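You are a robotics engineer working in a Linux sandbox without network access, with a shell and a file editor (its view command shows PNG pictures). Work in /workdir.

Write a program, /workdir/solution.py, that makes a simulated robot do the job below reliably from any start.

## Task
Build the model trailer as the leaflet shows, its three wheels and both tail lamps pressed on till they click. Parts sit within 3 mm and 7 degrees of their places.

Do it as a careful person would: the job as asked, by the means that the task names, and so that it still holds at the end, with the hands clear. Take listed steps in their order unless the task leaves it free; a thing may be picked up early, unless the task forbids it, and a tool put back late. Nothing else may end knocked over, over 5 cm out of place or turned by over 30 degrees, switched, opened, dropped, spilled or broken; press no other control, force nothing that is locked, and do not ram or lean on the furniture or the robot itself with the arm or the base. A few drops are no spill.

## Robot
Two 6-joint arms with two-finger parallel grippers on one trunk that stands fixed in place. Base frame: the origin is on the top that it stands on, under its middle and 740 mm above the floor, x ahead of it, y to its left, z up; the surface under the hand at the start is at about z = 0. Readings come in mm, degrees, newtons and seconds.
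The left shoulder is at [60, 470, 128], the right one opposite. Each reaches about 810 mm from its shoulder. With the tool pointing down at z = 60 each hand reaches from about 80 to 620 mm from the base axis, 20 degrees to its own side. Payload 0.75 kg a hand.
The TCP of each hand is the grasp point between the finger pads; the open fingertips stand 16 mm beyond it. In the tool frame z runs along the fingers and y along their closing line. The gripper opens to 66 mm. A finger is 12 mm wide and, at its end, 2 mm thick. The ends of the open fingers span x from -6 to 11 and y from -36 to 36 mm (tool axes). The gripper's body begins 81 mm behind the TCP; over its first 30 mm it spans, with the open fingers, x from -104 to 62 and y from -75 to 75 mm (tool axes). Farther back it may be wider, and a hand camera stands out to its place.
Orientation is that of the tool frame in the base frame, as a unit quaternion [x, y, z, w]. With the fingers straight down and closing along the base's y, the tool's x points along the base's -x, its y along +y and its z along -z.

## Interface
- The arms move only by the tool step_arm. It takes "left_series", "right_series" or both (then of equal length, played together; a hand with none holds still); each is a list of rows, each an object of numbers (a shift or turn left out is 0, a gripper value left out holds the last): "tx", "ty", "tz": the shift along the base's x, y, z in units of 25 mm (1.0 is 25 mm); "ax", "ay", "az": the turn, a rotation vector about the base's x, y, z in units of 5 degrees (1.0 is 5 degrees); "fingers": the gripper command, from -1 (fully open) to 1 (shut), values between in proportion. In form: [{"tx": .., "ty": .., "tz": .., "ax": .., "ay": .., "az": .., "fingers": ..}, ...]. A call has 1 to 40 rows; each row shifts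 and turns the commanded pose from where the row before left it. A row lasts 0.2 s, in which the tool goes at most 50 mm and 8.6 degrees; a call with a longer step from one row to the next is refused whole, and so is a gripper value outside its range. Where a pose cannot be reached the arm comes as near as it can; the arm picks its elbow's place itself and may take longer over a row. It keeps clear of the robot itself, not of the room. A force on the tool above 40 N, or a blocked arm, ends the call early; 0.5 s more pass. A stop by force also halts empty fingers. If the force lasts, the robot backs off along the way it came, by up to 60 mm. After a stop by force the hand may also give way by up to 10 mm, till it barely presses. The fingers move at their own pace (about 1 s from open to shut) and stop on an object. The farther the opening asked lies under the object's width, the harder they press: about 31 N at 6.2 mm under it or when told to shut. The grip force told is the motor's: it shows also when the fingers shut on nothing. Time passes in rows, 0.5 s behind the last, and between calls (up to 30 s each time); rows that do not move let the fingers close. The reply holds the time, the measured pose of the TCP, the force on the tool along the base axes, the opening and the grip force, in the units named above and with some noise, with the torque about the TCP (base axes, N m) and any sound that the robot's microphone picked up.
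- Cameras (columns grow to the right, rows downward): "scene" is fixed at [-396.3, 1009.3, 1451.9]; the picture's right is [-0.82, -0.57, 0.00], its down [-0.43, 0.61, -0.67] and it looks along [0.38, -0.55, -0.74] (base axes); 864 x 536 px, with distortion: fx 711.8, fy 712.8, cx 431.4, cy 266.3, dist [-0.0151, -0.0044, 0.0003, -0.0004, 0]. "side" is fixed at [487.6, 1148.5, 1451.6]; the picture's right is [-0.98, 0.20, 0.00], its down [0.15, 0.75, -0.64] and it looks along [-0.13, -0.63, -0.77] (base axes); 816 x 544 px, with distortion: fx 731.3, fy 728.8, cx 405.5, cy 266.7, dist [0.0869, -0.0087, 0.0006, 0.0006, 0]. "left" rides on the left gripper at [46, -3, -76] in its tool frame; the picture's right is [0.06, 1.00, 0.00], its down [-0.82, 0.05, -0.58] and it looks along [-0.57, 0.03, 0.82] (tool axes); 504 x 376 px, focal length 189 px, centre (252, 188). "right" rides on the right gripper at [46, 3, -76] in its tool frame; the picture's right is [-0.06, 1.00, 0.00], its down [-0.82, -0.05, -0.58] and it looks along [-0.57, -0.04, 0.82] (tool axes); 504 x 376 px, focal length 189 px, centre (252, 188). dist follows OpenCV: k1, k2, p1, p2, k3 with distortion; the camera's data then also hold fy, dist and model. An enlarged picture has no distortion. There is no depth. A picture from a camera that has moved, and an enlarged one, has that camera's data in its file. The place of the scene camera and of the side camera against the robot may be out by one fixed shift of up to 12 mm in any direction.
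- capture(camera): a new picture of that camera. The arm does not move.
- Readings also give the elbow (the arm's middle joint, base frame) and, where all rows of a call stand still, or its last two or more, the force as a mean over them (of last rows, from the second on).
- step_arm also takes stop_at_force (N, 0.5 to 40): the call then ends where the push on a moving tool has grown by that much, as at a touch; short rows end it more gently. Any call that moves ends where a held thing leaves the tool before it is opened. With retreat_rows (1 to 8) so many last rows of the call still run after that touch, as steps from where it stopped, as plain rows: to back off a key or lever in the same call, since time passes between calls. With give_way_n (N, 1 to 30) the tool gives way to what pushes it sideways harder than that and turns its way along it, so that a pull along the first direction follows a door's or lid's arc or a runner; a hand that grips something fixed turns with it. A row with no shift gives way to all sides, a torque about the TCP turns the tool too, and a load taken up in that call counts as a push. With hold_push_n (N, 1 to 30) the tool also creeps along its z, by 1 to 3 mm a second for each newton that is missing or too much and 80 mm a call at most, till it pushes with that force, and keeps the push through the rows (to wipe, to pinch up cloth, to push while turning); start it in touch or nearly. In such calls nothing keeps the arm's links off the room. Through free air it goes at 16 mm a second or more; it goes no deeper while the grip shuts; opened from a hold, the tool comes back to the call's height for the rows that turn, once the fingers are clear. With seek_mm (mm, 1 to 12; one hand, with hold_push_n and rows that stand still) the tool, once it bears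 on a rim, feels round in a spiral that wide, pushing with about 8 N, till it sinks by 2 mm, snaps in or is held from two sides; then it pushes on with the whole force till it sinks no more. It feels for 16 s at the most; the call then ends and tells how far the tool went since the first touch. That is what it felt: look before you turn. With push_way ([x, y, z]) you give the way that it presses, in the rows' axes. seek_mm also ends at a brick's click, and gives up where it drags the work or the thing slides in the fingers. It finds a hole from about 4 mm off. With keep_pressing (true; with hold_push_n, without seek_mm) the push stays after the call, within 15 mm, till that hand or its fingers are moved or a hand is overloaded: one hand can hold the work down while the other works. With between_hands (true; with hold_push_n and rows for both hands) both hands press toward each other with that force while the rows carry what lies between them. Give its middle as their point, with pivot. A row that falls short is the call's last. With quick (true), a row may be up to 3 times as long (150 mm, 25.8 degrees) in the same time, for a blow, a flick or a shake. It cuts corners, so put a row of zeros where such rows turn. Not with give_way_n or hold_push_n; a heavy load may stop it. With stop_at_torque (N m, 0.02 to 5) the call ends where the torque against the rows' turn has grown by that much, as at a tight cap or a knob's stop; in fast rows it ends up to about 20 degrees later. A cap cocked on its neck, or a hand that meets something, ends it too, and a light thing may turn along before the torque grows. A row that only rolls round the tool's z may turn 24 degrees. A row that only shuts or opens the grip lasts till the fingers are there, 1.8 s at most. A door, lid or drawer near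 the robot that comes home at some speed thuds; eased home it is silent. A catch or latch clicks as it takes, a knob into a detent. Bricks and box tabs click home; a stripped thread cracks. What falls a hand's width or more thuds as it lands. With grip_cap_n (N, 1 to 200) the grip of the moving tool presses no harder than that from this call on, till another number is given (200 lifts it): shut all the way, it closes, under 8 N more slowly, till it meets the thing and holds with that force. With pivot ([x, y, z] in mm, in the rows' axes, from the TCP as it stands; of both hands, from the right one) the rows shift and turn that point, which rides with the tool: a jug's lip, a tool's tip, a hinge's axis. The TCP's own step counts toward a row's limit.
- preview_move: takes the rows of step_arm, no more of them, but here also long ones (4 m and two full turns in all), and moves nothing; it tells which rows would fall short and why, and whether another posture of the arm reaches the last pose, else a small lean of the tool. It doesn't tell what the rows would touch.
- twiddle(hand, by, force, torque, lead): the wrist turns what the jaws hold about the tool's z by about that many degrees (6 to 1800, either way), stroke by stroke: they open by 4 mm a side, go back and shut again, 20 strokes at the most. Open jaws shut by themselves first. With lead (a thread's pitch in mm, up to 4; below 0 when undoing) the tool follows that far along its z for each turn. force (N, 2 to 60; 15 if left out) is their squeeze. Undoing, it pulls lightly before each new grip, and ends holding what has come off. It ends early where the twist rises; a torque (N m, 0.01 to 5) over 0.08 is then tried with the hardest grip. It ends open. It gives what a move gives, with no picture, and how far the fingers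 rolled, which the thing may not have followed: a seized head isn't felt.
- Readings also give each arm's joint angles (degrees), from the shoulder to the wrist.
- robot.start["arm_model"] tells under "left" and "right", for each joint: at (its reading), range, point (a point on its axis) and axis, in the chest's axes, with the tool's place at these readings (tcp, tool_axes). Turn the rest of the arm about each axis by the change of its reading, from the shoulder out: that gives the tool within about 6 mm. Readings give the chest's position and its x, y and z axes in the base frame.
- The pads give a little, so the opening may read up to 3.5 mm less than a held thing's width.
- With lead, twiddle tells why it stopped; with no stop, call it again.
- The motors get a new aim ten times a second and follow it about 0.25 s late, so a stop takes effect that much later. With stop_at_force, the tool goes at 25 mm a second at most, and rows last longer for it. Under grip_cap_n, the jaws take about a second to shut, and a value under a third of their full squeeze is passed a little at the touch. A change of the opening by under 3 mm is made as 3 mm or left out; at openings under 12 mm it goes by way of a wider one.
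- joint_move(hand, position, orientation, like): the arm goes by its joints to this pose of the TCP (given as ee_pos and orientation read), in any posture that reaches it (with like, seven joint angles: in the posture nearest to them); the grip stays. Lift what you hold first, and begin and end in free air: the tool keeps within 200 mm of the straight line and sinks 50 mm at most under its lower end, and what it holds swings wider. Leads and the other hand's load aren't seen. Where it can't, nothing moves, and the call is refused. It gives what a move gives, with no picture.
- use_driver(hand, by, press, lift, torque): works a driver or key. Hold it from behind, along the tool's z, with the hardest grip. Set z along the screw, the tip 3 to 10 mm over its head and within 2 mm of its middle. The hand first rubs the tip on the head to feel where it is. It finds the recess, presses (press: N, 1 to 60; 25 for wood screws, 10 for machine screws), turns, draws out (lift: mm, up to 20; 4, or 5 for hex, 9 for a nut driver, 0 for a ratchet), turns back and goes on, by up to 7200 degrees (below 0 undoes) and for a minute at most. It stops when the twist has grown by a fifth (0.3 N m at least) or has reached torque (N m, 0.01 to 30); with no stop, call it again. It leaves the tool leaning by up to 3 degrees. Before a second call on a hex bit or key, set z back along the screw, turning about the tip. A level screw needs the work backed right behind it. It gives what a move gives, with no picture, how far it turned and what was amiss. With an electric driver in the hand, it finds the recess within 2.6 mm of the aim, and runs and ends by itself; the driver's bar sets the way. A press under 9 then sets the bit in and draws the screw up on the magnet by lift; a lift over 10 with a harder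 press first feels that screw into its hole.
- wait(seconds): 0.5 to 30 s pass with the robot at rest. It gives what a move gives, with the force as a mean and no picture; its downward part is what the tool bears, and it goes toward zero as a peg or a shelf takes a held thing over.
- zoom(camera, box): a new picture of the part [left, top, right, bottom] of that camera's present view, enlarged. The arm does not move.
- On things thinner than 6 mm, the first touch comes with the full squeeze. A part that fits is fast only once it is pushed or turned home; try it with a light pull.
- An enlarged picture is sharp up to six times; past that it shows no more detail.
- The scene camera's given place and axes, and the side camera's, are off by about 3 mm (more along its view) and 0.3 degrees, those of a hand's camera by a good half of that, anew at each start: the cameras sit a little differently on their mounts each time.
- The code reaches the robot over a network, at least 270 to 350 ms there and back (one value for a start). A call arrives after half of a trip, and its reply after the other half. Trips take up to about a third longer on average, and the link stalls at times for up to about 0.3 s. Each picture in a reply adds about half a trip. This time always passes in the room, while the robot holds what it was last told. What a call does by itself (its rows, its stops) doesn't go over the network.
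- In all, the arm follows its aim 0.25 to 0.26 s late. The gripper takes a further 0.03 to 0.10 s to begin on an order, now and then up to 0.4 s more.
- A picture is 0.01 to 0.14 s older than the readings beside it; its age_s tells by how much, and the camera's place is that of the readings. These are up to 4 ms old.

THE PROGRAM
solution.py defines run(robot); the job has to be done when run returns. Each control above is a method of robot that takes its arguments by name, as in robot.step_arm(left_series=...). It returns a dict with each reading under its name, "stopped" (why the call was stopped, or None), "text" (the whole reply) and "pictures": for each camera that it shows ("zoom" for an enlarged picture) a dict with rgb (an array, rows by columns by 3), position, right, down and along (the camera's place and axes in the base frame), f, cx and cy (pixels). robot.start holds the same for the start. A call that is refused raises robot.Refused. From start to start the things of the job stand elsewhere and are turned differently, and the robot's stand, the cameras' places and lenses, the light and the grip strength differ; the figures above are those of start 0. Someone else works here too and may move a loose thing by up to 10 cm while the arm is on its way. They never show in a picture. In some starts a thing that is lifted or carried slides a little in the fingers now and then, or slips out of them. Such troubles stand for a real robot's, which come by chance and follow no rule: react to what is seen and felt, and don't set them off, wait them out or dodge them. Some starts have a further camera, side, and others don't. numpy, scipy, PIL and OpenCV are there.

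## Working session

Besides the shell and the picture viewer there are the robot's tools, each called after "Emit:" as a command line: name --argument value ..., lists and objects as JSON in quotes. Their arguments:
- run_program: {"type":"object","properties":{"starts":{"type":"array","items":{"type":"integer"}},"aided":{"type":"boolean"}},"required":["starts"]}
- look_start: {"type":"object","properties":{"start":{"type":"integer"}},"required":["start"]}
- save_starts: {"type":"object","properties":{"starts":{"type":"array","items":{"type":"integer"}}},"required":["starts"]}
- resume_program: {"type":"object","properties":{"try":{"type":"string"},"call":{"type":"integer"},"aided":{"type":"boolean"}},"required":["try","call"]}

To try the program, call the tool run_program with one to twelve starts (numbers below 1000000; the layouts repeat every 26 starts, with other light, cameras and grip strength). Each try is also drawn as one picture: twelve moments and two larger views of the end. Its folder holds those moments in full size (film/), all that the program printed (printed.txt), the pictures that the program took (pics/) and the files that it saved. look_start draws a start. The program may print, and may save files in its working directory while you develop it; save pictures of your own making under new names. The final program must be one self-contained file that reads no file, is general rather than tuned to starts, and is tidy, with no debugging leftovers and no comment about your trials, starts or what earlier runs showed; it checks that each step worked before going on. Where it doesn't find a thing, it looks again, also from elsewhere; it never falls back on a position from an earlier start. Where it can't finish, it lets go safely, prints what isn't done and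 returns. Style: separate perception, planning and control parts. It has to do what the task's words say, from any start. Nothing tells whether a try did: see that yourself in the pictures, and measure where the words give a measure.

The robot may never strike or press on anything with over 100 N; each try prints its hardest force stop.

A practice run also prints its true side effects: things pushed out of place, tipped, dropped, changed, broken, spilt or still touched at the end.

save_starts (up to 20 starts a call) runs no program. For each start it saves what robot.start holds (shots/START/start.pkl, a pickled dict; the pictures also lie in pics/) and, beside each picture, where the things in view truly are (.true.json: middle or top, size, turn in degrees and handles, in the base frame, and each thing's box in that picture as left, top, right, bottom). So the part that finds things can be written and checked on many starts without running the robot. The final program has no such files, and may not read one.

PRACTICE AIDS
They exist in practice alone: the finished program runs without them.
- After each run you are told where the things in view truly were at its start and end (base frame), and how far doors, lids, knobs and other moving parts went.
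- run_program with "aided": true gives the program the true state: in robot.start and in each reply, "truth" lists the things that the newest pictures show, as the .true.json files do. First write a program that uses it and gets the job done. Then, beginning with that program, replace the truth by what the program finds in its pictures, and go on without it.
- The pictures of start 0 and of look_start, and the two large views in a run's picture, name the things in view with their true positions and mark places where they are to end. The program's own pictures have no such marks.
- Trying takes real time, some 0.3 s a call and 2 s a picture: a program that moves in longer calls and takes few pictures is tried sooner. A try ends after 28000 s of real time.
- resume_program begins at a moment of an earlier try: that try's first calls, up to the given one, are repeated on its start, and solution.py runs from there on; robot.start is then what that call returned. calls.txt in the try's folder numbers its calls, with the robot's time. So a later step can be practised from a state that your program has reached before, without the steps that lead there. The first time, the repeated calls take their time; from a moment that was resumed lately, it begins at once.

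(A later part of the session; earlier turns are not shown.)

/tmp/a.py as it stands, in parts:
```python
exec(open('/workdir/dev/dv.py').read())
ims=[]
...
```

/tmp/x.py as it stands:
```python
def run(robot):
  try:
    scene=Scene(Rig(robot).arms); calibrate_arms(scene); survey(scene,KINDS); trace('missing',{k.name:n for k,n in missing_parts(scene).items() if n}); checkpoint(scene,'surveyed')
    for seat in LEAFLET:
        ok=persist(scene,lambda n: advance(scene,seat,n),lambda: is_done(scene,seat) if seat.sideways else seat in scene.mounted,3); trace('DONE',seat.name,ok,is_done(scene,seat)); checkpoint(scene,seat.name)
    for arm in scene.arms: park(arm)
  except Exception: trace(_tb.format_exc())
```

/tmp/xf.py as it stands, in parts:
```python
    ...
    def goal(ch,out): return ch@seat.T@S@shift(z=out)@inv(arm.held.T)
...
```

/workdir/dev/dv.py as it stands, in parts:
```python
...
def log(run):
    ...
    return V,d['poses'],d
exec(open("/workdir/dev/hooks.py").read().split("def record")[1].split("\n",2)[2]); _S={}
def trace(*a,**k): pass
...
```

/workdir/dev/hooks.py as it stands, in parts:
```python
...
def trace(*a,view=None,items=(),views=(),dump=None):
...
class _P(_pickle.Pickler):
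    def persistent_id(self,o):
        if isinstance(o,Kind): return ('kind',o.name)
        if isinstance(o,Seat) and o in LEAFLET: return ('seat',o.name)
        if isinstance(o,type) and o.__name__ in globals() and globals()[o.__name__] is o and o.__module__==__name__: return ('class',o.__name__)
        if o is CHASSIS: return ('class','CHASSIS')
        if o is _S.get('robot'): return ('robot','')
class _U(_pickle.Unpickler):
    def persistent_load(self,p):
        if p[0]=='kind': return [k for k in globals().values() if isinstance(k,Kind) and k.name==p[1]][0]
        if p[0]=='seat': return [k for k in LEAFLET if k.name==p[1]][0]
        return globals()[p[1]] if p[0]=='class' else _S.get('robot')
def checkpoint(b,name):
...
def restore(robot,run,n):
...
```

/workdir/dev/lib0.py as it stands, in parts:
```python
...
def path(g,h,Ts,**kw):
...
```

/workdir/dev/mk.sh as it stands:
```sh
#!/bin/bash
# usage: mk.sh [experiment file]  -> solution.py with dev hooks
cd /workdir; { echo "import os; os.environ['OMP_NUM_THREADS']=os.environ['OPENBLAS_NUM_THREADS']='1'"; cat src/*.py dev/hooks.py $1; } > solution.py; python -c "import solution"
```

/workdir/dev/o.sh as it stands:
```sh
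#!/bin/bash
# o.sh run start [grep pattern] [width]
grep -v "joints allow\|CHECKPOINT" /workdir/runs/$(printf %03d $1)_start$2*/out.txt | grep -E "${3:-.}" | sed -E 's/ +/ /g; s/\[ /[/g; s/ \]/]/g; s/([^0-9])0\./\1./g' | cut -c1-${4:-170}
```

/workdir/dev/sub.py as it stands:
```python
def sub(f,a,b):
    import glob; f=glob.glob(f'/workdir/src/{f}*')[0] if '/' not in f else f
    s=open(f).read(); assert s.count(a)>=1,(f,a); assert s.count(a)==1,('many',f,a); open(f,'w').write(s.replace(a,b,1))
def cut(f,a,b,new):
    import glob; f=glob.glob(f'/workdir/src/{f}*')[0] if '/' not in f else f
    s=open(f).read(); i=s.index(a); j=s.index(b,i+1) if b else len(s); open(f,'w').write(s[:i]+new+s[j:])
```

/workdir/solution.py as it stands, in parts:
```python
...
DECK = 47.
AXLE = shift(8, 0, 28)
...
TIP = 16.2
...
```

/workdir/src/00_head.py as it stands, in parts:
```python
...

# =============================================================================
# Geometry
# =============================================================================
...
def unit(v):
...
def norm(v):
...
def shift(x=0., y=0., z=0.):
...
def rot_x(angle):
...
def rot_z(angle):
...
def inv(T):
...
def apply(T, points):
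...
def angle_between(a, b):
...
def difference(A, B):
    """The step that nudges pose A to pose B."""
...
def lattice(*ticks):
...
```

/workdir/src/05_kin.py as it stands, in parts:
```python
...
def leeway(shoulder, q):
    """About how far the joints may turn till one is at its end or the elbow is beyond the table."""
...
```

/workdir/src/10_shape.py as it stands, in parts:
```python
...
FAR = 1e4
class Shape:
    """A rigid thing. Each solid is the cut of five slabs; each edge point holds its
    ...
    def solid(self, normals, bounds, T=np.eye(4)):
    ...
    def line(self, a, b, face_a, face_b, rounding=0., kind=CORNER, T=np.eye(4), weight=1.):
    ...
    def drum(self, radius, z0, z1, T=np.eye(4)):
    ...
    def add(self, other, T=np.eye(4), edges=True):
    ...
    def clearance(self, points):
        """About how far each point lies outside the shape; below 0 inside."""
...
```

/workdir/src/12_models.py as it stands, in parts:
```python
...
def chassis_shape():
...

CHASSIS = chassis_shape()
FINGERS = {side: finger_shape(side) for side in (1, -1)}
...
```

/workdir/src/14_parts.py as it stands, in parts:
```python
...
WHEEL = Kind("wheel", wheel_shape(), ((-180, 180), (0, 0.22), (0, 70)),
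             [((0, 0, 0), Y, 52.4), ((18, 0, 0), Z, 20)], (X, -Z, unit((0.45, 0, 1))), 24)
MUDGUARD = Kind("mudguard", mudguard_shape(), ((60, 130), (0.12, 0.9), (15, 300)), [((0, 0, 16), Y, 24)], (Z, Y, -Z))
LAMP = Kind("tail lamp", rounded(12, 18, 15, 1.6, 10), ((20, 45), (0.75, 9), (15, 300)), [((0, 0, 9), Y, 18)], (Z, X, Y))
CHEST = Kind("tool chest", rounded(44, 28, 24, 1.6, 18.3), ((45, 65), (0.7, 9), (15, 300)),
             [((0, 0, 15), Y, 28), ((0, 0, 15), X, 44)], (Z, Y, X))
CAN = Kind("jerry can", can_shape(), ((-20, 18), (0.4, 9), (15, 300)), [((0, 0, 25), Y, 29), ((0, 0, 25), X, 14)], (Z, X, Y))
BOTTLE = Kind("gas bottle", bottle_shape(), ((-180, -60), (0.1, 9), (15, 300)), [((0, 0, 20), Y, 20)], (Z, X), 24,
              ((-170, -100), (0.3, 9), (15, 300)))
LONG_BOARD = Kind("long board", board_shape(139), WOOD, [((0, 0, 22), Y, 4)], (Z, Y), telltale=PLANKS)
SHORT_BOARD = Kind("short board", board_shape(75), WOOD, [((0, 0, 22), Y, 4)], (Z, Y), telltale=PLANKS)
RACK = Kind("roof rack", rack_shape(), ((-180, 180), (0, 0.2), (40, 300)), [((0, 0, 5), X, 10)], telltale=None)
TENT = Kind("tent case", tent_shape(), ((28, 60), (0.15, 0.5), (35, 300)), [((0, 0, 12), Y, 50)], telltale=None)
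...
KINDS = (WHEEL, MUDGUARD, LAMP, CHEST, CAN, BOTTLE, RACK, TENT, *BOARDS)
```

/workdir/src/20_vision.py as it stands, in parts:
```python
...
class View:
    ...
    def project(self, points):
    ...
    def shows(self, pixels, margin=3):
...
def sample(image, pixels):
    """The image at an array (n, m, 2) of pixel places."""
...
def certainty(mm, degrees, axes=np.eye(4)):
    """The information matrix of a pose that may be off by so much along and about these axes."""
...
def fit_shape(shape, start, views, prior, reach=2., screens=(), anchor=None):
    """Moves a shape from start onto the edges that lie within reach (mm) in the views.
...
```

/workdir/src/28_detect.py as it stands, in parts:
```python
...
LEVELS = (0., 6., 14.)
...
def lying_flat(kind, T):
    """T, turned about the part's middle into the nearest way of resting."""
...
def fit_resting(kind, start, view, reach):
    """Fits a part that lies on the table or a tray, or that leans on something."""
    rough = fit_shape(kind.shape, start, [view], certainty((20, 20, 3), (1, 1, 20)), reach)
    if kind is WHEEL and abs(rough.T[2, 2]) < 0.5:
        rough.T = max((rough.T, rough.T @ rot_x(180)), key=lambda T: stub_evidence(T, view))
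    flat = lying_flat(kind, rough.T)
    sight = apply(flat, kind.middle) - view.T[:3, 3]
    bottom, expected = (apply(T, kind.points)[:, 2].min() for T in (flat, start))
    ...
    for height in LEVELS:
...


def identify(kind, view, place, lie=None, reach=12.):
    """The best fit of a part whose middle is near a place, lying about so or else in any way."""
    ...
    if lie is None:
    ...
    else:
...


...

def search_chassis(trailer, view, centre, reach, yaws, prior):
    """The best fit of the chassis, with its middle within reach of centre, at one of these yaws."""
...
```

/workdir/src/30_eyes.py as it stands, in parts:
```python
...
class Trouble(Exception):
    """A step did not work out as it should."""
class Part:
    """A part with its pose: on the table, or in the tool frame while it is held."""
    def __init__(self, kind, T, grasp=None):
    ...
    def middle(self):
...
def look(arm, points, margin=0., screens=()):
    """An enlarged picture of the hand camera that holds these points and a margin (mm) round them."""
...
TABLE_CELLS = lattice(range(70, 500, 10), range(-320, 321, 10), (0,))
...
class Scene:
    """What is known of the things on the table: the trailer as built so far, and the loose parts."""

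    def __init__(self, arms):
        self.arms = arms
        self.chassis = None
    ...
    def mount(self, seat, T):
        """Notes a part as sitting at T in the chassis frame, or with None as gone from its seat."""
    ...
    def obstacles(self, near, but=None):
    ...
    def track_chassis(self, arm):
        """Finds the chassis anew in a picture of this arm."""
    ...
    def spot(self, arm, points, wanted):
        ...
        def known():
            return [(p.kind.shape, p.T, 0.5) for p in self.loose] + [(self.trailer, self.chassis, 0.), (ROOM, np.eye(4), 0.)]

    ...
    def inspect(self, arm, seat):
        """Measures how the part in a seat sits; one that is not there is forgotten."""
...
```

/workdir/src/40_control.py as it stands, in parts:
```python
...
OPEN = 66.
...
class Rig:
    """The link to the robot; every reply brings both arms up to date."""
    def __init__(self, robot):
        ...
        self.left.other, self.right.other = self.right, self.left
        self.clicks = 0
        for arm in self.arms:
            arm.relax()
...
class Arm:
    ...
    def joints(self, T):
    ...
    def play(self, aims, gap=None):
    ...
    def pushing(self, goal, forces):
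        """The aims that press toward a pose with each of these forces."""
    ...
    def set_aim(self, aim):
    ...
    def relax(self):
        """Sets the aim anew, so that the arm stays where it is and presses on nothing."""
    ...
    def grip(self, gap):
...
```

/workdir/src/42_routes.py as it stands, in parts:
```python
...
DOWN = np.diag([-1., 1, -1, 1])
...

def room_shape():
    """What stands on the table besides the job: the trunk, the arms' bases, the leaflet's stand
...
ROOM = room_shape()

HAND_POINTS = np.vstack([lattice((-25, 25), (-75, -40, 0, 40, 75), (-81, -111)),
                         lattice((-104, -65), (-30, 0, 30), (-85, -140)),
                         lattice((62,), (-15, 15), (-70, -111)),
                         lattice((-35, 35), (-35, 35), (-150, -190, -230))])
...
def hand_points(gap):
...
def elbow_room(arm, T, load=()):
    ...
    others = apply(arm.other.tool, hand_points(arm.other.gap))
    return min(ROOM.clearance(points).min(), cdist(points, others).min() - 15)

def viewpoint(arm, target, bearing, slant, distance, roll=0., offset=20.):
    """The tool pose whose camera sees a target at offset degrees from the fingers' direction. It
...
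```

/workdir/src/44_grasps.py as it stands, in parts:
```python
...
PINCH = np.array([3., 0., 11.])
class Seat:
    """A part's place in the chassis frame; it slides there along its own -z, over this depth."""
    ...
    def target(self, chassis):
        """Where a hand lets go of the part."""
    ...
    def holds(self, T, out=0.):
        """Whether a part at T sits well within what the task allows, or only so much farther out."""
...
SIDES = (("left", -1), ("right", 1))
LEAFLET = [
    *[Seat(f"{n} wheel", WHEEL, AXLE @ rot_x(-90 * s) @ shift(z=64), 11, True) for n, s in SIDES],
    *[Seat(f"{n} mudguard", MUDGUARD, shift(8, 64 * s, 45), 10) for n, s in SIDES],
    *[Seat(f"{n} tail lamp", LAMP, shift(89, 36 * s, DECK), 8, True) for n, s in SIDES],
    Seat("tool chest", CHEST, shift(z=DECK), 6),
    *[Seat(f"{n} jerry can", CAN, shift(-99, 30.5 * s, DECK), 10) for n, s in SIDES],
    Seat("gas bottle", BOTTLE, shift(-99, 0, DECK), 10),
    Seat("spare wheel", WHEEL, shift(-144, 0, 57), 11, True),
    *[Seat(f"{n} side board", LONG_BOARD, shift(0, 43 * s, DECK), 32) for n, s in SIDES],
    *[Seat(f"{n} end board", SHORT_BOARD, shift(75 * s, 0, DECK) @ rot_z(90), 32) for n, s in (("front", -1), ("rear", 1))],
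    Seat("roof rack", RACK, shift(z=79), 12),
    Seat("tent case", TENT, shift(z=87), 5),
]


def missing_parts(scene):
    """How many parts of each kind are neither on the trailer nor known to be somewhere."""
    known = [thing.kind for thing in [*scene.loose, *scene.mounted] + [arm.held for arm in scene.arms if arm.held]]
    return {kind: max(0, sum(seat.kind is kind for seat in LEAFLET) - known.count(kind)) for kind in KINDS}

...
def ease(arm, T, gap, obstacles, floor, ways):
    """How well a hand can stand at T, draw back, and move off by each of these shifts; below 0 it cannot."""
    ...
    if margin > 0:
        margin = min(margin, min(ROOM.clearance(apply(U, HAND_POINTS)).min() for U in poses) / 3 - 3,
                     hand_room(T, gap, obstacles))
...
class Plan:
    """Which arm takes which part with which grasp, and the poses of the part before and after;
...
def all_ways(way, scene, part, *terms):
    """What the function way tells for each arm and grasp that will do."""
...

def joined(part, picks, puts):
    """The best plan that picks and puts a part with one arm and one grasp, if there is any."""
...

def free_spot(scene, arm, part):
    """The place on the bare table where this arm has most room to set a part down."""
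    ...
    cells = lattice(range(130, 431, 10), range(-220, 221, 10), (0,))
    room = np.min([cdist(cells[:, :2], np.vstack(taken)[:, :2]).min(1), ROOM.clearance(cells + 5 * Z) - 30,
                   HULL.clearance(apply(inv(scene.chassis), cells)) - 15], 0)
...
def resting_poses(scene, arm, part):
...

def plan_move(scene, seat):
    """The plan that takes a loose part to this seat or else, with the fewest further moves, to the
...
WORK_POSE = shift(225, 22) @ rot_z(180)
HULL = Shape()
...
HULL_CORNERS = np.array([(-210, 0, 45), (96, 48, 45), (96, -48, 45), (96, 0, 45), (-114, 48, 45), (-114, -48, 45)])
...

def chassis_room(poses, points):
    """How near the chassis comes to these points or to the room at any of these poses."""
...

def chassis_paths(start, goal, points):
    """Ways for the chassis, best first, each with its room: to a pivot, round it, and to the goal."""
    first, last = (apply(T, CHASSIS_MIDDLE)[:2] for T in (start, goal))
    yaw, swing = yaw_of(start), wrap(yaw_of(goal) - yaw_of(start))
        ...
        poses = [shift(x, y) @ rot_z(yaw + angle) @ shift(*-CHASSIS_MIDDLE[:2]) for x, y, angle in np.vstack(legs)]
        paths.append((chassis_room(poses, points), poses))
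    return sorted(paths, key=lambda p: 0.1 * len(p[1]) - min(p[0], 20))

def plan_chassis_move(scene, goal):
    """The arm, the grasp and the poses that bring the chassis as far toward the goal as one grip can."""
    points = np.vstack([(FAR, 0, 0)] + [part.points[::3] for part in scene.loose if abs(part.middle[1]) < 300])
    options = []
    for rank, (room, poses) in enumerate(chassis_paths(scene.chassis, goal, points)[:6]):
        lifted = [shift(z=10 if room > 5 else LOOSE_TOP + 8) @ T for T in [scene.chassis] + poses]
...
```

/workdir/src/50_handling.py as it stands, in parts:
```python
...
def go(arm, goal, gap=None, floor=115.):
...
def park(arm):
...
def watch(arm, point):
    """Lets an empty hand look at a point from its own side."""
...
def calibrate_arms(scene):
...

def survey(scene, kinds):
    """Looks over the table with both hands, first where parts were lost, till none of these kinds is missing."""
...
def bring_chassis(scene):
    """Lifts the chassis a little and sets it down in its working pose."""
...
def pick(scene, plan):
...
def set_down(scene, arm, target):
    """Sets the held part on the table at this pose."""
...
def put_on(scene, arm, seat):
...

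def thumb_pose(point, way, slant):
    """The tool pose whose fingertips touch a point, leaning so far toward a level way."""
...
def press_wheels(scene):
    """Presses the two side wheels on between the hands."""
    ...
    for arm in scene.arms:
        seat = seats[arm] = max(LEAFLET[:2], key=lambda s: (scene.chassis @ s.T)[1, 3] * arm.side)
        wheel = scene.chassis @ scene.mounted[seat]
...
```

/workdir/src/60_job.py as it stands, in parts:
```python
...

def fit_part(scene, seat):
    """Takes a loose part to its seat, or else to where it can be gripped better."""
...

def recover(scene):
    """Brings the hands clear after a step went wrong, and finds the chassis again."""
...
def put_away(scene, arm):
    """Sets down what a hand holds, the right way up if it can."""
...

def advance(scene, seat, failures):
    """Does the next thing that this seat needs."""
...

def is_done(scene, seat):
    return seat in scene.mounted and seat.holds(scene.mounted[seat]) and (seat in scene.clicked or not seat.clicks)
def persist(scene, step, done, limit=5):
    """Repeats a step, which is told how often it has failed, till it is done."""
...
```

View /tmp/v.png

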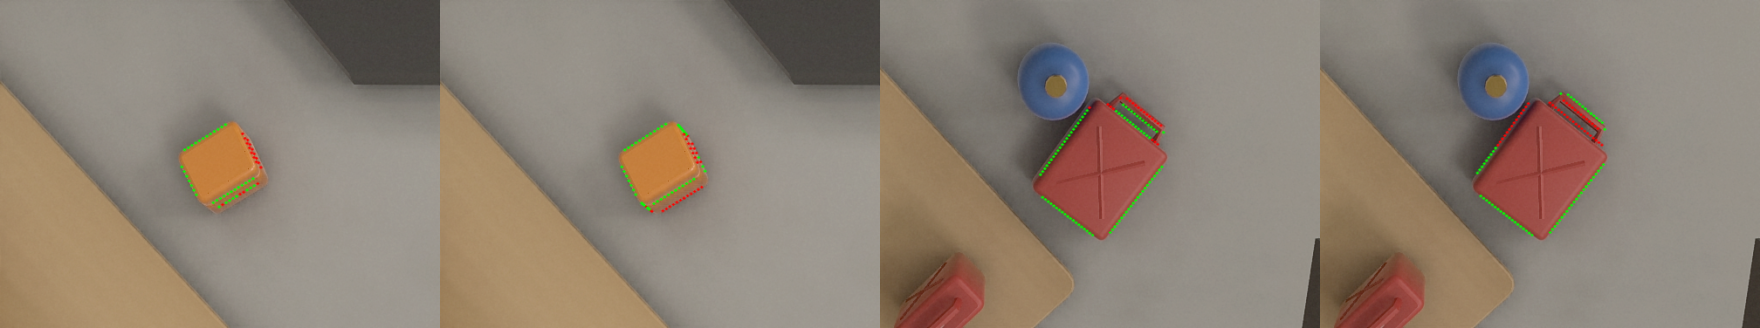

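```bash
cd /workdir && cat > /tmp/e.py <<'E'
import sys; sys.path.insert(0,'/workdir/dev')
from sub import *
cut('28','''    flat = lying_flat(kind, rough.T)''','def identify','''
    def bottom(T):
        return apply(T, kind.points)[:, 2].min()

    def at_height(T, height):
        sight = apply(T, kind.middle) - view.T[:3, 3]
        return shift(*sight * (height - bottom(T)) / sight[2]) @ T

    leaning = fit_shape(kind.shape, rough.T, [view], certainty((20, 20, 3), (6, 6, 20)), 3)
    leaning.T = at_height(leaning.T, max(0, bottom(leaning.T)))
    fits = [(-0.08, leaning)]
    for height in LEVELS if bottom(start) < 30 else [bottom(start)]:
        flat = at_height(lying_flat(kind, rough.T), height)
        fit = fit_shape(kind.shape, flat, [view], certainty((20, 20, 0.4), (0.1, 0.1, 20)), 2.5)
        fits.append((-0.002 * abs(height - bottom(start)), fit))
    return max(fits, key=lambda f: f[0] + f[1].support)[1]


''')
sub('28','def search_chassis','''def stand_foot(view, nearest=430, farthest=620):
    """The x of the first long edge across the table, which is the foot of the leaflet's stand."""
    xs, ys = np.arange(nearest, farthest, 2.), np.arange(-110, 91, 4.)
    strengths = []
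    for slope in np.arange(-0.12, 0.13, 0.02):
        cells = np.stack(np.broadcast_arrays(xs[:, None] + slope * ys, ys, 0.), -1)
        before, after = (view.project(cells + step * X) for step in (-2, 2))
        change = np.abs(np.log((sample(view.tones, after)[..., 0] + 8) / (sample(view.tones, before)[..., 0] + 8)))
        strengths.append(np.median(change * view.shows(before) * view.shows(after), axis=1))
    trace("stand", xs[np.argmax(np.max(strengths, 0) > 0.06)], np.max(strengths, 0)[:80].reshape(-1, 4).max(1), view=view)
    return xs[np.argmax(np.max(strengths, 0) > 0.06)]


def search_chassis''')
cut('42','def room_shape','HAND_POINTS','')
sub('12','CHASSIS = chassis_shape()','''def room_shape(stand=450.):
    """What stands round the job: the trunk, the arms' bases, any wall beside the table, and the
    leaflet's stand with its foot at this x."""
    s = Shape()
    s.drum(48, 0, 1000)
    for side in (1, -1):
        s.drum(75, 0, 170, shift(60, 470 * side))
        s.drum(110, 0, 25, shift(60, 470 * side))
        s.solid([side * Y], [(600, FAR)])
    s.solid([unit((1, 0, -0.4)), Y, Z], [(0, FAR), (-300, 280), (0, 340)], shift(stand))
    return s


CHASSIS = chassis_shape()''')
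sub('40','        self.clicks = 0\n','        self.clicks, self.room = 0, room_shape()\n')
sub('42','ROOM.clearance','arm.rig.room.clearance')
sub('30','(ROOM, np.eye(4), 0.)','(arm.rig.room, np.eye(4), 0.)')
sub('30','ROOM.clearance','arm.rig.room.clearance')
sub('30','''    def __init__(self, arms):
        self.arms = arms''','''    def __init__(self, rig):
        self.rig, self.arms = rig, rig.arms''')
sub('44','min(ROOM.clearance(apply(U, HAND_POINTS)).min() for U in poses) / 3 - 3','min(arm.rig.room.clearance(apply(U, HAND_POINTS)).min() for U in poses) / 3 - 2')
sub('44','ROOM.clearance(cells','scene.rig.room.clearance(cells')
cut('44','def chassis_room','def chassis_paths','')
sub('44','''def chassis_paths(start, goal, points):
    """Ways for the chassis, best first, each with its room: to a pivot, round it, and to the goal."""
''','''def chassis_paths(scene, goal):
    """Ways for the chassis, best first, each with its room among the loose parts: to a pivot, round it, and to the goal."""
    start, points = scene.chassis, np.vstack([(FAR, 0, 0)] + [p.points[::3] for p in scene.loose if abs(p.middle[1]) < 300])
''')
cut('44','        paths.append((chassis_room','def plan_chassis_move','''        room = min(HULL.clearance(apply(inv(T), points)).min() for T in poses)
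        walls = min(scene.rig.room.clearance(apply(T, HULL_CORNERS)).min() for T in poses)
        paths.append((0.1 * len(poses) - np.clip(room, 0, 20) - 3 * min(walls, 15), room, poses))
    return [path[1:] for path in sorted(paths, key=lambda path: path[0])]


''')
sub('44','''    points = np.vstack([(FAR, 0, 0)] + [part.points[::3] for part in scene.loose if abs(part.middle[1]) < 300])
    options''','    options')
sub('44','chassis_paths(scene.chassis, goal, points)','chassis_paths(scene, goal)')
sub('50','def survey(','''def find_stand(scene):
    arm = scene.rig.right
    park(arm.other)
    go(arm, viewpoint(arm, (500, -10, 0), 0, 42, 340, offset=15), OPEN)
    scene.rig.room = room_shape(stand_foot(look(arm, lattice((430, 620), (-110, 90), (0,)))) - 5)


def survey(''')
cut('44','LEAFLET = [','def missing_parts','''LEAFLET = [
    [Seat(f"{n} wheel", WHEEL, AXLE @ rot_x(-90 * s) @ shift(z=64), 11, True) for n, s in SIDES],
    [Seat(f"{n} mudguard", MUDGUARD, shift(8, 64 * s, 45), 10) for n, s in SIDES],
    [Seat(f"{n} tail lamp", LAMP, shift(89, 36 * s, DECK), 8, True) for n, s in SIDES],
    [Seat("tool chest", CHEST, shift(z=DECK), 6)],
    [*(Seat(f"{n} jerry can", CAN, shift(-99, 30.5 * s, DECK), 10) for n, s in SIDES),
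     Seat("gas bottle", BOTTLE, shift(-99, 0, DECK), 10)],
    [Seat("spare wheel", WHEEL, shift(-144, 0, 57), 11, True)],
    [Seat(f"{n} side board", LONG_BOARD, shift(0, 43 * s, DECK), 32) for n, s in SIDES],
    [Seat(f"{n} end board", SHORT_BOARD, shift(75 * s, 0, DECK) @ rot_z(90), 32) for n, s in (("front", -1), ("rear", 1))],
    [Seat("roof rack", RACK, shift(z=79), 12)],
    [Seat("tent case", TENT, shift(z=87), 5)],
]
SEATS = [seat for step in LEAFLET for seat in step]


''')
sub('44','for seat in LEAFLET) -','for seat in SEATS) -')
cut('44','def plan_move','''# =============================================================================
# Planning: bringing''','''def plan_move(scene, seats):
    """The plan that takes a loose part to one of these seats, with that seat. Failing that, it sets
    a part on the table, to be gripped anew or to be out of the way."""
    picks, puts = {}, {}
    for seat in seats:
        parts = [part for part in scene.loose if part.kind is seat.kind]
        picks.update({part: all_ways(way_to_pick, scene, part) for part in parts if part not in picks})
        puts[seat] = all_ways(way_to_put, scene, parts[-1], seat.target(scene.chassis), seat.depth)
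        plan = best_of(joined(part, picks[part], puts[seat]) for part in parts)
        if plan:
            return plan, seat
    for seat, part in itertools.product(seats, picks):
        plan = part.kind is seat.kind and picks[part] and puts[seat] and plan_relay(scene, part, picks[part], puts[seat])
        if plan:
            return plan, None
    hemmed = [part.middle for part in picks] if any(puts.values()) else [seats[0].target(scene.chassis)[:3, 3]]
    for part in sorted(scene.loose, key=lambda p: cdist(p.points, hemmed).min()):
        plan = part not in picks and cdist(part.points, hemmed).min() < 60 and plan_clearing(scene, part)
        if plan:
            return plan, None
    raise Trouble(f"no grasp takes the {seats[0].name} to its place")


''')
sub('44','def plan_move','''def ways_to_rest(scene, part):
    return [all_ways(way_to_put, scene, part, T) for arm in scene.arms for T in resting_poses(scene, arm, part)]


def plan_relay(scene, part, picks, puts):
    """The first of the fewest moves over the table that lead from these ways to pick to these ways to put."""
    def best_onward(ways):
        plans = [(plan.score + score, plan) for score, onward in stations if (plan := joined(part, ways, onward))]
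        return max(plans, key=lambda p: p[0], default=(0, None))

    stations, rests = [(0, puts)], ways_to_rest(scene, part)
    for _ in range(3):
        stations = [(score, ways) for ways in rests if (score := best_onward(ways)[0])]
        if plan := best_onward(picks)[1]:
            return plan
    return None


def plan_clearing(scene, part):
    """The plan that sets a part where there is room, the same way up."""
    picks = all_ways(way_to_pick, scene, part)
    spots = [T for arm in scene.arms for T in resting_poses(scene, arm, part) if abs(T[2, 2] - part.T[2, 2]) < 0.4]
    return best_of(joined(part, picks, all_ways(way_to_put, scene, part, T)) for T in spots[::2])


def plan_move''')
cut('44','def joined','def free_spot','''def best_of(plans):
    return max(filter(None, plans), key=lambda plan: plan.score, default=None)


def joined(part, picks, puts):
    """The best plan that picks and puts a part with one arm and one grasp, if there is any."""
    return best_of(Plan(picks[hold][0] + 1.5 * puts[hold][0], part, *hold, picks[hold][1], puts[hold][1])
                   for hold in picks if hold in puts)


''')
sub('14','[((0, 0, 9), Y, 18)], (Z, X, Y))','[((0, 0, 9), Y, 18), ((0, 0, 9), X, 12)], (Z, X, Y, -Z))')
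sub('50','max(LEAFLET[:2], key','max(LEAFLET[0], key')
cut('60','def fit_part','def recover','''def fit_part(scene, seats):
    """Takes a loose part to one of these seats, or else moves one so that this can be done."""
    def supplied():
        return [seat for seat in seats if any(part.kind is seat.kind for part in scene.loose)]

    off = difference(scene.chassis, WORK_POSE)
    if norm(off[:2]) > 30 or abs(off[5]) > 12:
        bring_chassis(scene)
    if not supplied():
        survey(scene, [seats[0].kind])
    if not supplied():
        raise Trouble(f"no {seats[0].kind.name} was found")
    plan, seat = plan_move(scene, supplied())
    trace("=== plan", plan.part.kind.name, seat and seat.name, plan.arm.name, plan.score, plan.grasp.width, plan.grasp.T[:3, 2], plan.arm.joints(plan.target @ plan.grasp.T).round())
    if seat and plan.part.middle[1] * plan.arm.side > 150:
        watch(plan.arm.other, plan.target[:3, 3] + 15 * Z)
    else:
        park(plan.arm.other)
    pick(scene, plan)
    if seat:
        put_on(scene, plan.arm, seat)
    else:
        set_down(scene, plan.arm, plan.target)


''')
cut('60','def advance','def is_done','''def advance(scene, seats, failures):
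    """Does the next thing that this step of the leaflet needs."""
    empty = [seat for seat in seats if seat not in scene.mounted]
    askew = [seat for seat in seats if seat in scene.mounted and not seat.holds(scene.mounted[seat], 7 * seat.sideways)]
    holder = next((arm for arm in scene.arms if arm.held), None)
    if holder:
        suitable = [seat for seat in empty if seat.kind is holder.held.kind]
        if suitable and failures % 2:
            put_on(scene, holder, suitable[0])
        else:
            put_away(scene, holder)
    elif askew:
        scene.loose.append(Part(askew[0].kind, scene.chassis @ scene.mounted[askew[0]]))
        scene.mount(askew[0], None)
    elif empty:
        fit_part(scene, empty)
    elif seats[0].sideways:
        press_wheels(scene)
    else:
        press_down(scene, next(seat for seat in seats if not is_done(scene, seat)))


''')
sub('50','def thumb_pose','''def press_down(scene, seat):
    """Presses on the top of a part with shut fingertips."""
    top = scene.mounted[seat] @ shift(z=seat.kind.points[:, 2].max())
    ways = [(ease(arm, T, 6, scene.obstacles(T[:3, 3]), 0, []), arm, inv(scene.chassis) @ T)
            for arm in scene.arms for yaw in range(0, 360, 90)
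            for T in [scene.chassis @ shift(*top[:3, 3]) @ rot_z(yaw) @ DOWN @ shift(-PINCH[0], 0, -TIP - 5)]]
    _, arm, above = max(ways, key=lambda way: way[0])
    watch(arm.other, apply(scene.chassis, top[:3, 3]))
    go(arm, shift(z=40) @ scene.chassis @ above, OPEN)
    arm.set_aim(arm.aim)
    planned, chassis = scene.chassis, scene.track_chassis(arm)
    if norm(difference(planned, chassis)) > 15:
        raise Trouble("the chassis was moved")
    arm.grip(30 if seat.kind is WHEEL else 4)
    arm.line(shift(z=10) @ chassis @ above, chassis @ above, step=5)
    clicks = arm.rig.clicks
    for force in (12, 20, 28):
        arm.play(arm.pushing(shift(z=-6) @ chassis @ above, np.outer((0.3, 0.5, 0.7, 0.85, 1, 1), -force * Z)))
        trace("press", force, arm.force, difference(chassis @ above, arm.tool), view=look(arm.other, apply(arm.tool, PINCH), 30))
        if arm.rig.clicks > clicks:
            scene.clicked.add(seat)
            break
    arm.relax()
    arm.line(shift(z=40) @ chassis @ above, step=5)
    arm.grip(OPEN)
    scene.inspect(arm, seat)
    if seat not in scene.clicked:
        raise Trouble(f"the {seat.name} did not click")


def thumb_pose''')
sub('dev/hooks.py','o in LEAFLET','o in SEATS'); sub('dev/hooks.py','k in LEAFLET','k in SEATS')
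open('/tmp/x.py','w').write('''def run(robot):
  try:
    scene=Scene(Rig(robot)); calibrate_arms(scene); find_stand(scene); survey(scene,KINDS); trace('missing',{k.name:n for k,n in missing_parts(scene).items() if n}); checkpoint(scene,'surveyed')
    for seats in LEAFLET[:3]:
        ok=persist(scene,lambda n: advance(scene,seats,n),lambda: all(is_done(scene,s) for s in seats),3); trace('DONE',seats[0].name,ok); checkpoint(scene,seats[0].name)
    for arm in scene.arms: park(arm)
  except Exception: trace(_tb.format_exc())
''')
E
python /tmp/e.py; grep -n "ROOM" src/*; python - <<'E'
import sys; sys.path.insert(0,'/workdir/dev')
from sub import *
cut('/tmp/a.py','ims=[]',None,'''sc=restore(None,'016_start3',88); sc.rig=sc.arms[0].rig; sc.rig.room=room_shape(560); sc.bareness=np.zeros(len(TABLE_CELLS)); sc.bareness[(abs(TABLE_CELLS[:,1]+60)>190)&(TABLE_CELLS[:,0]>230)]=-1
print(len(plan_chassis_move(sc,WORK_POSE)[2])); sc.chassis=WORK_POSE
a=sc.rig.right; T=viewpoint(a,(500,-10,0),0,42,340,offset=15); print(a.joints(T),leeway(a.shoulder,a.joints(T)),room_shape(450).clearance(apply(T,hand_points(66))).min())
for p in sc.loose:
    if p.kind is WHEEL: p.T=p.T@rot_x(180)
    p.T=shift(z=max(0,-p.points[:,2].min()))@p.T
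for seats in LEAFLET[2:8]:
    for i in range(6):
        empty=[s for s in seats if s not in sc.mounted]
        if not empty: break
        t=time.time(); plan,seat=plan_move(sc,empty)
        A,B=plan.source@plan.grasp.T,plan.target@plan.grasp.T
        print(plan.part.kind.name,seat and seat.name,plan.arm.name,round(plan.score,1),plan.grasp.width,'slant',round(angle_between(A[:3,2],-Z)),round(angle_between(B[:3,2],-Z)),plan.arm.joints(B).round(),round(time.time()-t,1))
        if seat: sc.loose.remove(plan.part); sc.mount(seat,seat.T)
        else: plan.part.T=plan.target
''')
E
python /tmp/a.py; python -m pyflakes --version
```

```text
41
[47.67  7.83 88.51 -3.73 55.25  3.48] 27.76495010518827 92.39318406461479
tail lamp left tail lamp right 32.9 18 slant 8 8 [ 86.  40.  61. -11.  77.  90.] 1.6
tail lamp right tail lamp right 32.2 18 slant 21 15 [75. 29. 82. 11. 73. 73.] 1.3
tool chest tool chest right 38.8 44 slant 0 0 [ 73.  38.  63.  -4.  77. -15.] 1.8
jerry can left jerry can right 36.7 14 slant 15 15 [ 62.  42.  55.   4.  69. -27.] 1.6
gas bottle gas bottle right 37.7 20 slant 8 8 [ 63.  41.  58.  -2.  73. -10.] 7.5
jerry can None right 30.1 29 slant 35 52 [  31.   18.  126.   61.   60. -134.] 21.3
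jerry can right jerry can right 35.4 14 slant 0 0 [ 62.  40.  57.  -4.  81. -26.] 1.1
wheel spare wheel left 32.2 52.4 slant 53 38 [-41.  44.  62. -38.  80. -76.] 8.0
long board left side board left 38.9 4 slant 0 0 [-67.  21.  91.  -0.  69. -66.] 0.6
long board right side board left 38.8 4 slant 0 0 [-71.  37.  64.  -0.  80. -69.] 0.6
short board front end board left 38.6 4 slant 0 0 [-62.  34.  68.  -0.  79.  30.] 0.7
short board rear end board left 39.3 4 slant 0 0 [-78.  24.  85.  -0.  72.  13.] 0.5
python3.13: No module named pyflakes
```

```bash
cd /workdir && cat > /tmp/x.py <<'E'
def run(robot):
  try:
    scene=Scene(Rig(robot)); calibrate_arms(scene); find_stand(scene); survey(scene,KINDS); trace('missing',{k.name:n for k,n in missing_parts(scene).items() if n}); checkpoint(scene,'surveyed')
    for seats in LEAFLET:
        ok=persist(scene,lambda n: advance(scene,seats,n),lambda: all(is_done(scene,s) for s in seats),2); trace('DONE',seats[0].name,ok); checkpoint(scene,seats[0].name)
    for arm in scene.arms: park(arm)
  except Exception: trace(_tb.format_exc())
E
cat > dev/names.py <<'E'
import dis,builtins,types,sys
sys.path.insert(0,'/workdir'); import solution as S
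def walk(c):
    for i in dis.get_instructions(c):
        if i.opname=='LOAD_GLOBAL' and not hasattr(S,i.argval) and not hasattr(builtins,i.argval): print('UNDEFINED',i.argval,'in',c.co_name)
    for k in c.co_consts:
        if isinstance(k,types.CodeType): walk(k)
walk(compile(open('/workdir/solution.py').read(),'s','exec'))
E
sed -i 's/python -c "import solution"/python dev\/names.py/' dev/mk.sh; dev/mk.sh /tmp/x.py
```

```text
(no output)
```

Emit:
run_program --starts '[3,8,11,14]' --aided true

```text
start 3: the program ran to its end; ended at 2187 s after 1218 calls; force stops 0; side effects: none; picture: runs/019_start3/film.png
truly, at the start (base frame, mm): trailer chassis middle [347.0, -32.0, 46.0], turned 33.0 degrees; trailer mudguard middle [350.0, 322.0, 15.0], turned -90.0 degrees; long side board middle [420.0, 300.0, 22.0], turned -90.0 degrees; short end board middle [420.0, 174.0, 22.0], turned -90.0 degrees; jerry can middle [266.0, -283.0, 26.0], turned -91.0 degrees; trailer mudguard middle [205.0, 283.0, 13.0], turned -156.0 degrees; long side board middle [480.0, 300.0, 22.0], turned -90.0 degrees; short end board middle [480.0, 174.0, 22.0], turned -90.0 degrees; jerry can middle [199.0, -277.0, 7.0], turned 100.0 degrees; model gas bottle middle [195.0, -307.0, 19.0], turned 84.0 degrees; model tool chest middle [330.0, -314.0, 18.0], turned -91.0 degrees; roof rack middle [439.0, -386.0, 21.0], turned -91.0 degrees; roof tent case middle [329.0, -434.0, 16.0], turned -91.0 degrees; trailer wheel middle [286.0, 343.0, 32.0], turned -90.0 degrees; trailer wheel middle [286.0, 258.0, 32.0], turned -90.0 degrees; trailer wheel middle [286.0, 173.0, 32.0], turned -90.0 degrees
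truly, at the end (base frame, mm): trailer chassis middle [284.0, 10.0, 46.0], turned 179.0 degrees; trailer mudguard middle [221.0, 76.0, 53.0], turned -2.0 degrees; long side board middle [420.0, 300.0, 22.0], turned -90.0 degrees; short end board middle [420.0, 174.0, 22.0], turned -90.0 degrees; jerry can middle [327.0, 39.0, 66.0], turned 0.0 degrees; trailer mudguard middle [218.0, -52.0, 53.0], turned -2.0 degrees; long side board middle [480.0, 300.0, 22.0], turned -90.0 degrees; short end board middle [480.0, 174.0, 22.0], turned -90.0 degrees; jerry can middle [199.0, -277.0, 7.0], turned 100.0 degrees; model gas bottle middle [184.0, -143.0, 19.0], turned 95.0 degrees; model tool chest middle [264.0, -172.0, 12.0], turned -29.0 degrees; roof rack middle [227.0, 11.0, 85.0], turned -1.0 degrees; roof tent case middle [227.0, 10.0, 96.0], turned 179.0 degrees; trailer wheel middle [371.0, 8.0, 51.0], turned 69.0 degrees; trailer wheel middle [221.0, 70.0, 27.0], turned 179.0 degrees; tail lamp middle [200.0, -439.0, 7.0], turned 70.0 degrees

start 8: the program ran to its end; ended at 1786 s after 1152 calls; force stops 0; side effects: none; picture: runs/019_start8/film.png
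truly, at the start (base frame, mm): trailer chassis middle [243.0, -38.0, 46.0], turned 168.0 degrees; trailer mudguard middle [250.0, 322.0, 15.0], turned -90.0 degrees; long side board middle [320.0, 300.0, 22.0], turned -90.0 degrees; short end board middle [320.0, 174.0, 22.0], turned -90.0 degrees; jerry can middle [128.0, -268.0, 7.0], turned 31.0 degrees; trailer mudguard middle [112.0, 224.0, 13.0], turned 36.0 degrees; long side board middle [380.0, 300.0, 22.0], turned -90.0 degrees; short end board middle [380.0, 174.0, 22.0], turned -90.0 degrees; jerry can middle [105.0, -326.0, 20.0], turned 177.0 degrees; model gas bottle middle [190.0, -384.0, 25.0], turned -89.0 degrees; model tool chest middle [254.0, -311.0, 18.0], turned -89.0 degrees; roof rack middle [365.0, -379.0, 21.0], turned -89.0 degrees; roof tent case middle [256.0, -431.0, 16.0], turned -89.0 degrees; trailer wheel middle [185.0, 343.0, 32.0], turned -90.0 degrees; trailer wheel middle [185.0, 258.0, 32.0], turned -90.0 degrees; trailer wheel middle [185.0, 173.0, 32.0], turned -90.0 degrees
truly, at the end (base frame, mm): trailer chassis middle [288.0, 21.0, 46.0], turned 180.0 degrees; trailer mudguard middle [223.0, -43.0, 53.0], turned 0.0 degrees; long side board middle [231.0, 64.0, 62.0], turned 0.0 degrees; short end board middle [306.0, 20.0, 62.0], turned -90.0 degrees; jerry can middle [128.0, -268.0, 7.0], turned 31.0 degrees; trailer mudguard middle [223.0, 85.0, 53.0], turned 180.0 degrees; long side board middle [135.0, 114.0, 46.0], turned -87.0 degrees; short end board middle [385.0, 98.0, 19.0], turned -60.0 degrees; jerry can middle [330.0, 51.0, 66.0], turned 1.0 degrees; model gas bottle middle [330.0, 21.0, 65.0], turned -165.0 degrees; model tool chest middle [230.0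, 21.0, 58.0], turned 0.0 degrees; roof rack middle [245.0, -160.0, 7.0], turned -180.0 degrees; roof tent case middle [231.0, 15.0, 80.0], turned 180.0 degrees; trailer wheel middle [178.0, 344.0, 32.0], turned -90.0 degrees; trailer wheel middle [223.0, -38.0, 27.0], turned 0.0 degrees; trailer wheel middle [223.0, 80.0, 27.0], turned 180.0 degrees

start 11: the program ran to its end; ended at 2128 s after 1365 calls; force stops 0; side effects: none; picture: runs/019_start11/film.png
truly, at the start (base frame, mm): trailer chassis middle [337.0, -55.0, 46.0], turned 125.0 degrees; trailer mudguard middle [350.0, 322.0, 15.0], turned -90.0 degrees; long side board middle [420.0, 300.0, 22.0], turned -90.0 degrees; short end board middle [420.0, 174.0, 22.0], turned -90.0 degrees; jerry can middle [195.0, -347.0, 20.0], turned -178.0 degrees; trailer mudguard middle [186.0, 242.0, 9.0], turned 157.0 degrees; long side board middle [480.0, 300.0, 22.0], turned -90.0 degrees; short end board middle [480.0, 174.0, 22.0], turned -90.0 degrees; jerry can middle [272.0, -331.0, 26.0], turned -91.0 degrees; model gas bottle middle [271.0, -383.0, 25.0], turned -91.0 degrees; model tool chest middle [338.0, -312.0, 18.0], turned -91.0 degrees; roof rack middle [446.0, -384.0, 21.0], turned -91.0 degrees; roof tent case middle [336.0, -432.0, 16.0], turned -91.0 degrees; trailer wheel middle [285.0, 343.0, 32.0], turned -90.0 degrees; trailer wheel middle [285.0, 258.0, 32.0], turned -90.0 degrees; trailer wheel middle [285.0, 173.0, 32.0], turned -90.0 degrees
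truly, at the end (base frame, mm): trailer chassis middle [281.0, 18.0, 46.0], turned 178.0 degrees; trailer mudguard middle [214.0, -43.0, 53.0], turned -2.0 degrees; long side board middle [225.0, 63.0, 62.0], turned -2.0 degrees; short end board middle [184.0, 167.0, 16.0], turned -60.0 degrees; jerry can middle [322.0, -14.0, 66.0], turned 178.0 degrees; trailer mudguard middle [218.0, 84.0, 53.0], turned 178.0 degrees; long side board middle [125.0, 224.0, 16.0], turned -89.0 degrees; short end board middle [476.0, 175.0, 22.0], turned -90.0 degrees; jerry can middle [324.0, 47.0, 66.0], turned 178.0 degrees; model gas bottle middle [322.0, 17.0, 65.0], turned -48.0 degrees; model tool chest middle [224.0, 20.0, 58.0], turned -2.0 degrees; roof rack middle [224.0, 21.0, 85.0], turned -2.0 degrees; roof tent case middle [224.0, 21.0, 96.0], turned 179.0 degrees; trailer wheel middle [214.0, -38.0, 27.0], turned -2.0 degrees; trailer wheel middle [218.0, 79.0, 27.0], turned 178.0 degrees; trailer wheel middle [257.0, -168.0, 14.0], turned -133.0 degrees

start 14: the program ran to its end; ended at 2332 s after 1639 calls; force stops 0; side effects: none; picture: runs/019_start14/film.png
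truly, at the start (base frame, mm): trailer chassis middle [228.0, -30.0, 46.0], turned -3.0 degrees; trailer mudguard middle [250.0, 372.0, 15.0], turned -90.0 degrees; long side board middle [320.0, 350.0, 22.0], turned -90.0 degrees; short end board middle [320.0, 224.0, 22.0], turned -90.0 degrees; jerry can middle [182.0, -226.0, 26.0], turned -91.0 degrees; trailer mudguard middle [100.0, 259.0, 12.0], turned 47.0 degrees; long side board middle [380.0, 350.0, 22.0], turned -90.0 degrees; short end board middle [380.0, 224.0, 22.0], turned -90.0 degrees; jerry can middle [116.0, -209.0, 20.0], turned -58.0 degrees; model gas bottle middle [181.0, -328.0, 25.0], turned -91.0 degrees; model tool chest middle [247.0, -257.0, 18.0], turned -91.0 degrees; roof rack middle [356.0, -328.0, 21.0], turned -91.0 degrees; roof tent case middle [245.0, -377.0, 16.0], turned -91.0 degrees; trailer wheel middle [185.0, 393.0, 32.0], turned -90.0 degrees; trailer wheel middle [185.0, 308.0, 32.0], turned -90.0 degrees; trailer wheel middle [185.0, 223.0, 32.0], turned -90.0 degrees
truly, at the end (base frame, mm): trailer chassis middle [283.0, 25.0, 46.0], turned -179.0 degrees; trailer mudguard middle [220.0, -40.0, 53.0], turned 1.0 degrees; long side board middle [226.0, 67.0, 62.0], turned 1.0 degrees; short end board middle [301.0, 26.0, 62.0], turned -89.0 degrees; jerry can middle [325.0, 56.0, 66.0], turned 2.0 degrees; trailer mudguard middle [217.0, 88.0, 53.0], turned -179.0 degrees; long side board middle [332.0, 143.0, 20.0], turned -60.0 degrees; short end board middle [151.0, 22.0, 62.0], turned -89.0 degrees; jerry can middle [326.0, -5.0, 66.0], turned -179.0 degrees; model gas bottle middle [326.0, 26.0, 65.0], turned 154.0 degrees; model tool chest middle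 [227.0, 23.0, 58.0], turned 1.0 degrees; roof rack middle [227.0, 24.0, 85.0], turned 1.0 degrees; roof tent case middle [226.0, 25.0, 96.0], turned -179.0 degrees; trailer wheel middle [220.0, -35.0, 27.0], turned 1.0 degrees; trailer wheel middle [217.0, 82.0, 27.0], turned -179.0 degrees; trailer wheel middle [370.0, 27.0, 51.0], turned -167.0 degrees
```

```bash
cd /workdir; for s in 3 8 11 14; do echo "-- $s"; dev/o.sh 19 $s "stand|missing|TROUBLE|TEXT|DONE|Error|File" 150; done
```

```text
-- 3
#47 118s stand 430.00 [.07 .05 .04 .03 .02 .02 .02 .05 .05 .05 .03 .03 .03 .03 .06 .25 .74 .15 .13 .03] [ov17]
#138 294s missing {'long board': 2, 'short board': 1}
#279 542s TEXT None heard: snap, snap
#299 560s DONE left wheel True
#347 640s TROUBLE the mudguard is not where it was seen
#414 746s DONE left mudguard True
#504 863s TROUBLE the left tail lamp is not in its place
#519 903s TEXT None right hand out of reach, approached as far as the arm can: row 7 (row 7: the arm would meet the robot's body; short by 3.0 mm and 
#520 905s TROUBLE the grip missed the tail lamp
#529 926s DONE left tail lamp False
#576 986s TROUBLE joint_move was refused: it found no way there; nothing moved
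#577 986s TROUBLE joint_move was refused: it found no way there; nothing moved
#578 986s TROUBLE joint_move was refused: it found no way there; nothing moved
#579 986s TROUBLE joint_move was refused: it found no way there; nothing moved
#580 986s TROUBLE joint_move was refused: it found no way there; nothing moved
#581 986s TROUBLE joint_move was refused: it found no way there; nothing moved
#581 986s DONE tool chest False
#667 1134s TROUBLE joint_move was refused: it found no way there; nothing moved
#668 1134s TROUBLE joint_move was refused: it found no way there; nothing moved
#669 1134s TROUBLE joint_move was refused: it found no way there; nothing moved
#670 1134s TROUBLE joint_move was refused: it found no way there; nothing moved
#670 1134s DONE left jerry can False
#750 1261s TEXT None heard: snap
#780 1302s TROUBLE the spare wheel did not click
#809 1361s TROUBLE the spare wheel did not click
#819 1390s DONE spare wheel False
#899 1559s TROUBLE no long board was found
#986 1746s TROUBLE no long board was found
#992 1763s DONE left side board False
#996 1773s TROUBLE the short board is not where it was seen
#1093 1993s TROUBLE no short board was found
#1099 2009s DONE front end board False
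#1153 2079s DONE roof rack True
#1211 2165s TROUBLE the chassis was not seen
#1217 2183s DONE tent case True
-- 8
#39 99s stand 452.00 [.03 .03 .08 .79 .17 .11 .04 .1 .09 .19 .24 .16 .1 .06 .02 .01 .01 .06 .13 .16] [ov13]
#79 162s missing {}
#203 361s TEXT None heard: snap, snap
#223 378s DONE left wheel True
#227 392s TROUBLE the mudguard is not where it was seen
#322 541s DONE left mudguard True
#324 557s TEXT None right hand out of reach, approached as far as the arm can: row 30 (row 30: the arm would meet the robot's body; short by 16.0 mm a
#325 557s TROUBLE joint_move was refused: it found no way there; nothing moved
#336 588s TEXT None right hand out of reach, approached as far as the arm can: row 22 (row 22: the arm would meet the robot's body; short by 14.0 mm a
#337 588s TROUBLE joint_move was refused: it found no way there; nothing moved
#346 608s DONE left tail lamp False
#390 667s DONE tool chest True
#515 834s TROUBLE no grasp takes the right jerry can to its place
#521 876s TROUBLE no grasp takes the right jerry can to its place
#526 914s DONE left jerry can False
#530 930s TROUBLE the wheel lies otherwise than it seemed
#543 970s TROUBLE the wheel lies otherwise than it seemed
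#552 991s DONE spare wheel False
#763 1234s TROUBLE the left side board would not go in
#884 1373s TROUBLE the left side board would not go in
#890 1387s DONE left side board False
#996 1526s TROUBLE joint_move was refused: it found no way there; nothing moved
#998 1529s TROUBLE joint_move was refused: it found no way there; nothing moved
#1004 1544s DONE front end board False
#1020 1587s TROUBLE joint_move was refused: it found no way there; nothing moved
#1021 1587s TROUBLE joint_move was refused: it found no way there; nothing moved
#1022 1587s TROUBLE joint_move was refused: it found no way there; nothing moved
#1023 1587s TROUBLE joint_move was refused: it found no way there; nothing moved
#1024 1587s TROUBLE joint_move was refused: it found no way there; nothing moved
#1024 1587s DONE roof rack False
#1085 1684s TROUBLE the chassis was not seen
#1145 1763s TROUBLE the tent case is not in its place
#1151 1781s DONE tent case False
-- 11
#47 114s stand 548.00 [.01 .01 .01 .01 .01 .01 .01 .01 .01 .01 .01 .02 .02 .03 .12 .61 .6 .1 .02 .02] [ov17]
#89 185s missing {}
#108 236s TROUBLE the wheel is not where it was seen
#223 419s TEXT None heard: snap
#226 422s TEXT None heard: snap
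#246 439s DONE left wheel True
#344 572s DONE left mudguard True
#383 638s TROUBLE the chassis was not seen
#489 769s TROUBLE the left tail lamp would not go in
#495 784s DONE left tail lamp False
#550 868s DONE tool chest True
#697 1075s DONE left jerry can True
#723 1185s TEXT None right hand out of reach, approached as far as the arm can: row 7 (row 7: the arm would meet the other arm; short by 10.0 mm and 4
#724 1185s TROUBLE joint_move was refused: it found no way there; nothing moved
#725 1185s TROUBLE joint_move was refused: it found no way there; nothing moved
#726 1185s TROUBLE joint_move was refused: it found no way there; nothing moved
#727 1185s TROUBLE joint_move was refused: it found no way there; nothing moved
#728 1185s TROUBLE joint_move was refused: it found no way there; nothing moved
#728 1185s DONE spare wheel False
#730 1195s TEXT None right hand out of reach, approached as far as the arm can: row 17 (row 17: the arm is stretched; short by 15.0 mm and 8.0 degrees
#731 1195s TROUBLE step_arm was refused: row 1 steps farther than a row can; nothing moved
#933 1451s TROUBLE the left side board would not go in
#939 1465s DONE left side board False
#992 1540s TROUBLE joint_move was refused: it found no way there; nothing moved
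#993 1540s TROUBLE joint_move was refused: it found no way there; nothing moved
#994 1540s TROUBLE joint_move was refused: it found no way there; nothing moved
#995 1540s TROUBLE joint_move was refused: it found no way there; nothing moved
#996 1540s TROUBLE joint_move was refused: it found no way there; nothing moved
#996 1540s DONE front end board False
#1072 1652s TROUBLE the chassis was not seen
#1079 1670s DONE roof rack True
#1221 1892s TROUBLE the tent case would not go in
#1357 2104s TROUBLE the chassis was not seen
#1364 2120s DONE tent case False
-- 14
#45 106s stand 438.00 [.05 .49 .66 .2 .07 .22 .19 .22 .21 .15 .12 .1 .01 . .01 .22 .29 .31 .14 .] [ov16]
#117 241s missing {}
#136 296s TROUBLE the wheel is not where it was seen
#254 475s TEXT None heard: snap
#274 492s DONE left wheel True
#367 623s DONE left mudguard True
#539 800s TROUBLE the left tail lamp would not go in
#710 969s TROUBLE the left tail lamp would not go in
#716 984s DONE left tail lamp False
#786 1096s DONE tool chest True
#954 1319s DONE left jerry can True
#1026 1530s TEXT None heard: snap
#1038 1540s TROUBLE the chassis was not seen
#1066 1590s TROUBLE the spare wheel did not click
#1072 1607s DONE spare wheel False
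#1287 1843s TROUBLE the left side board would not go in
#1408 1994s TROUBLE the left side board would not go in
#1414 2008s DONE left side board False
#1528 2162s DONE front end board True
#1577 2231s TROUBLE the chassis was not seen
#1583 2248s DONE roof rack True
#1632 2310s TROUBLE the chassis was not seen
#1638 2328s DONE tent case True
```

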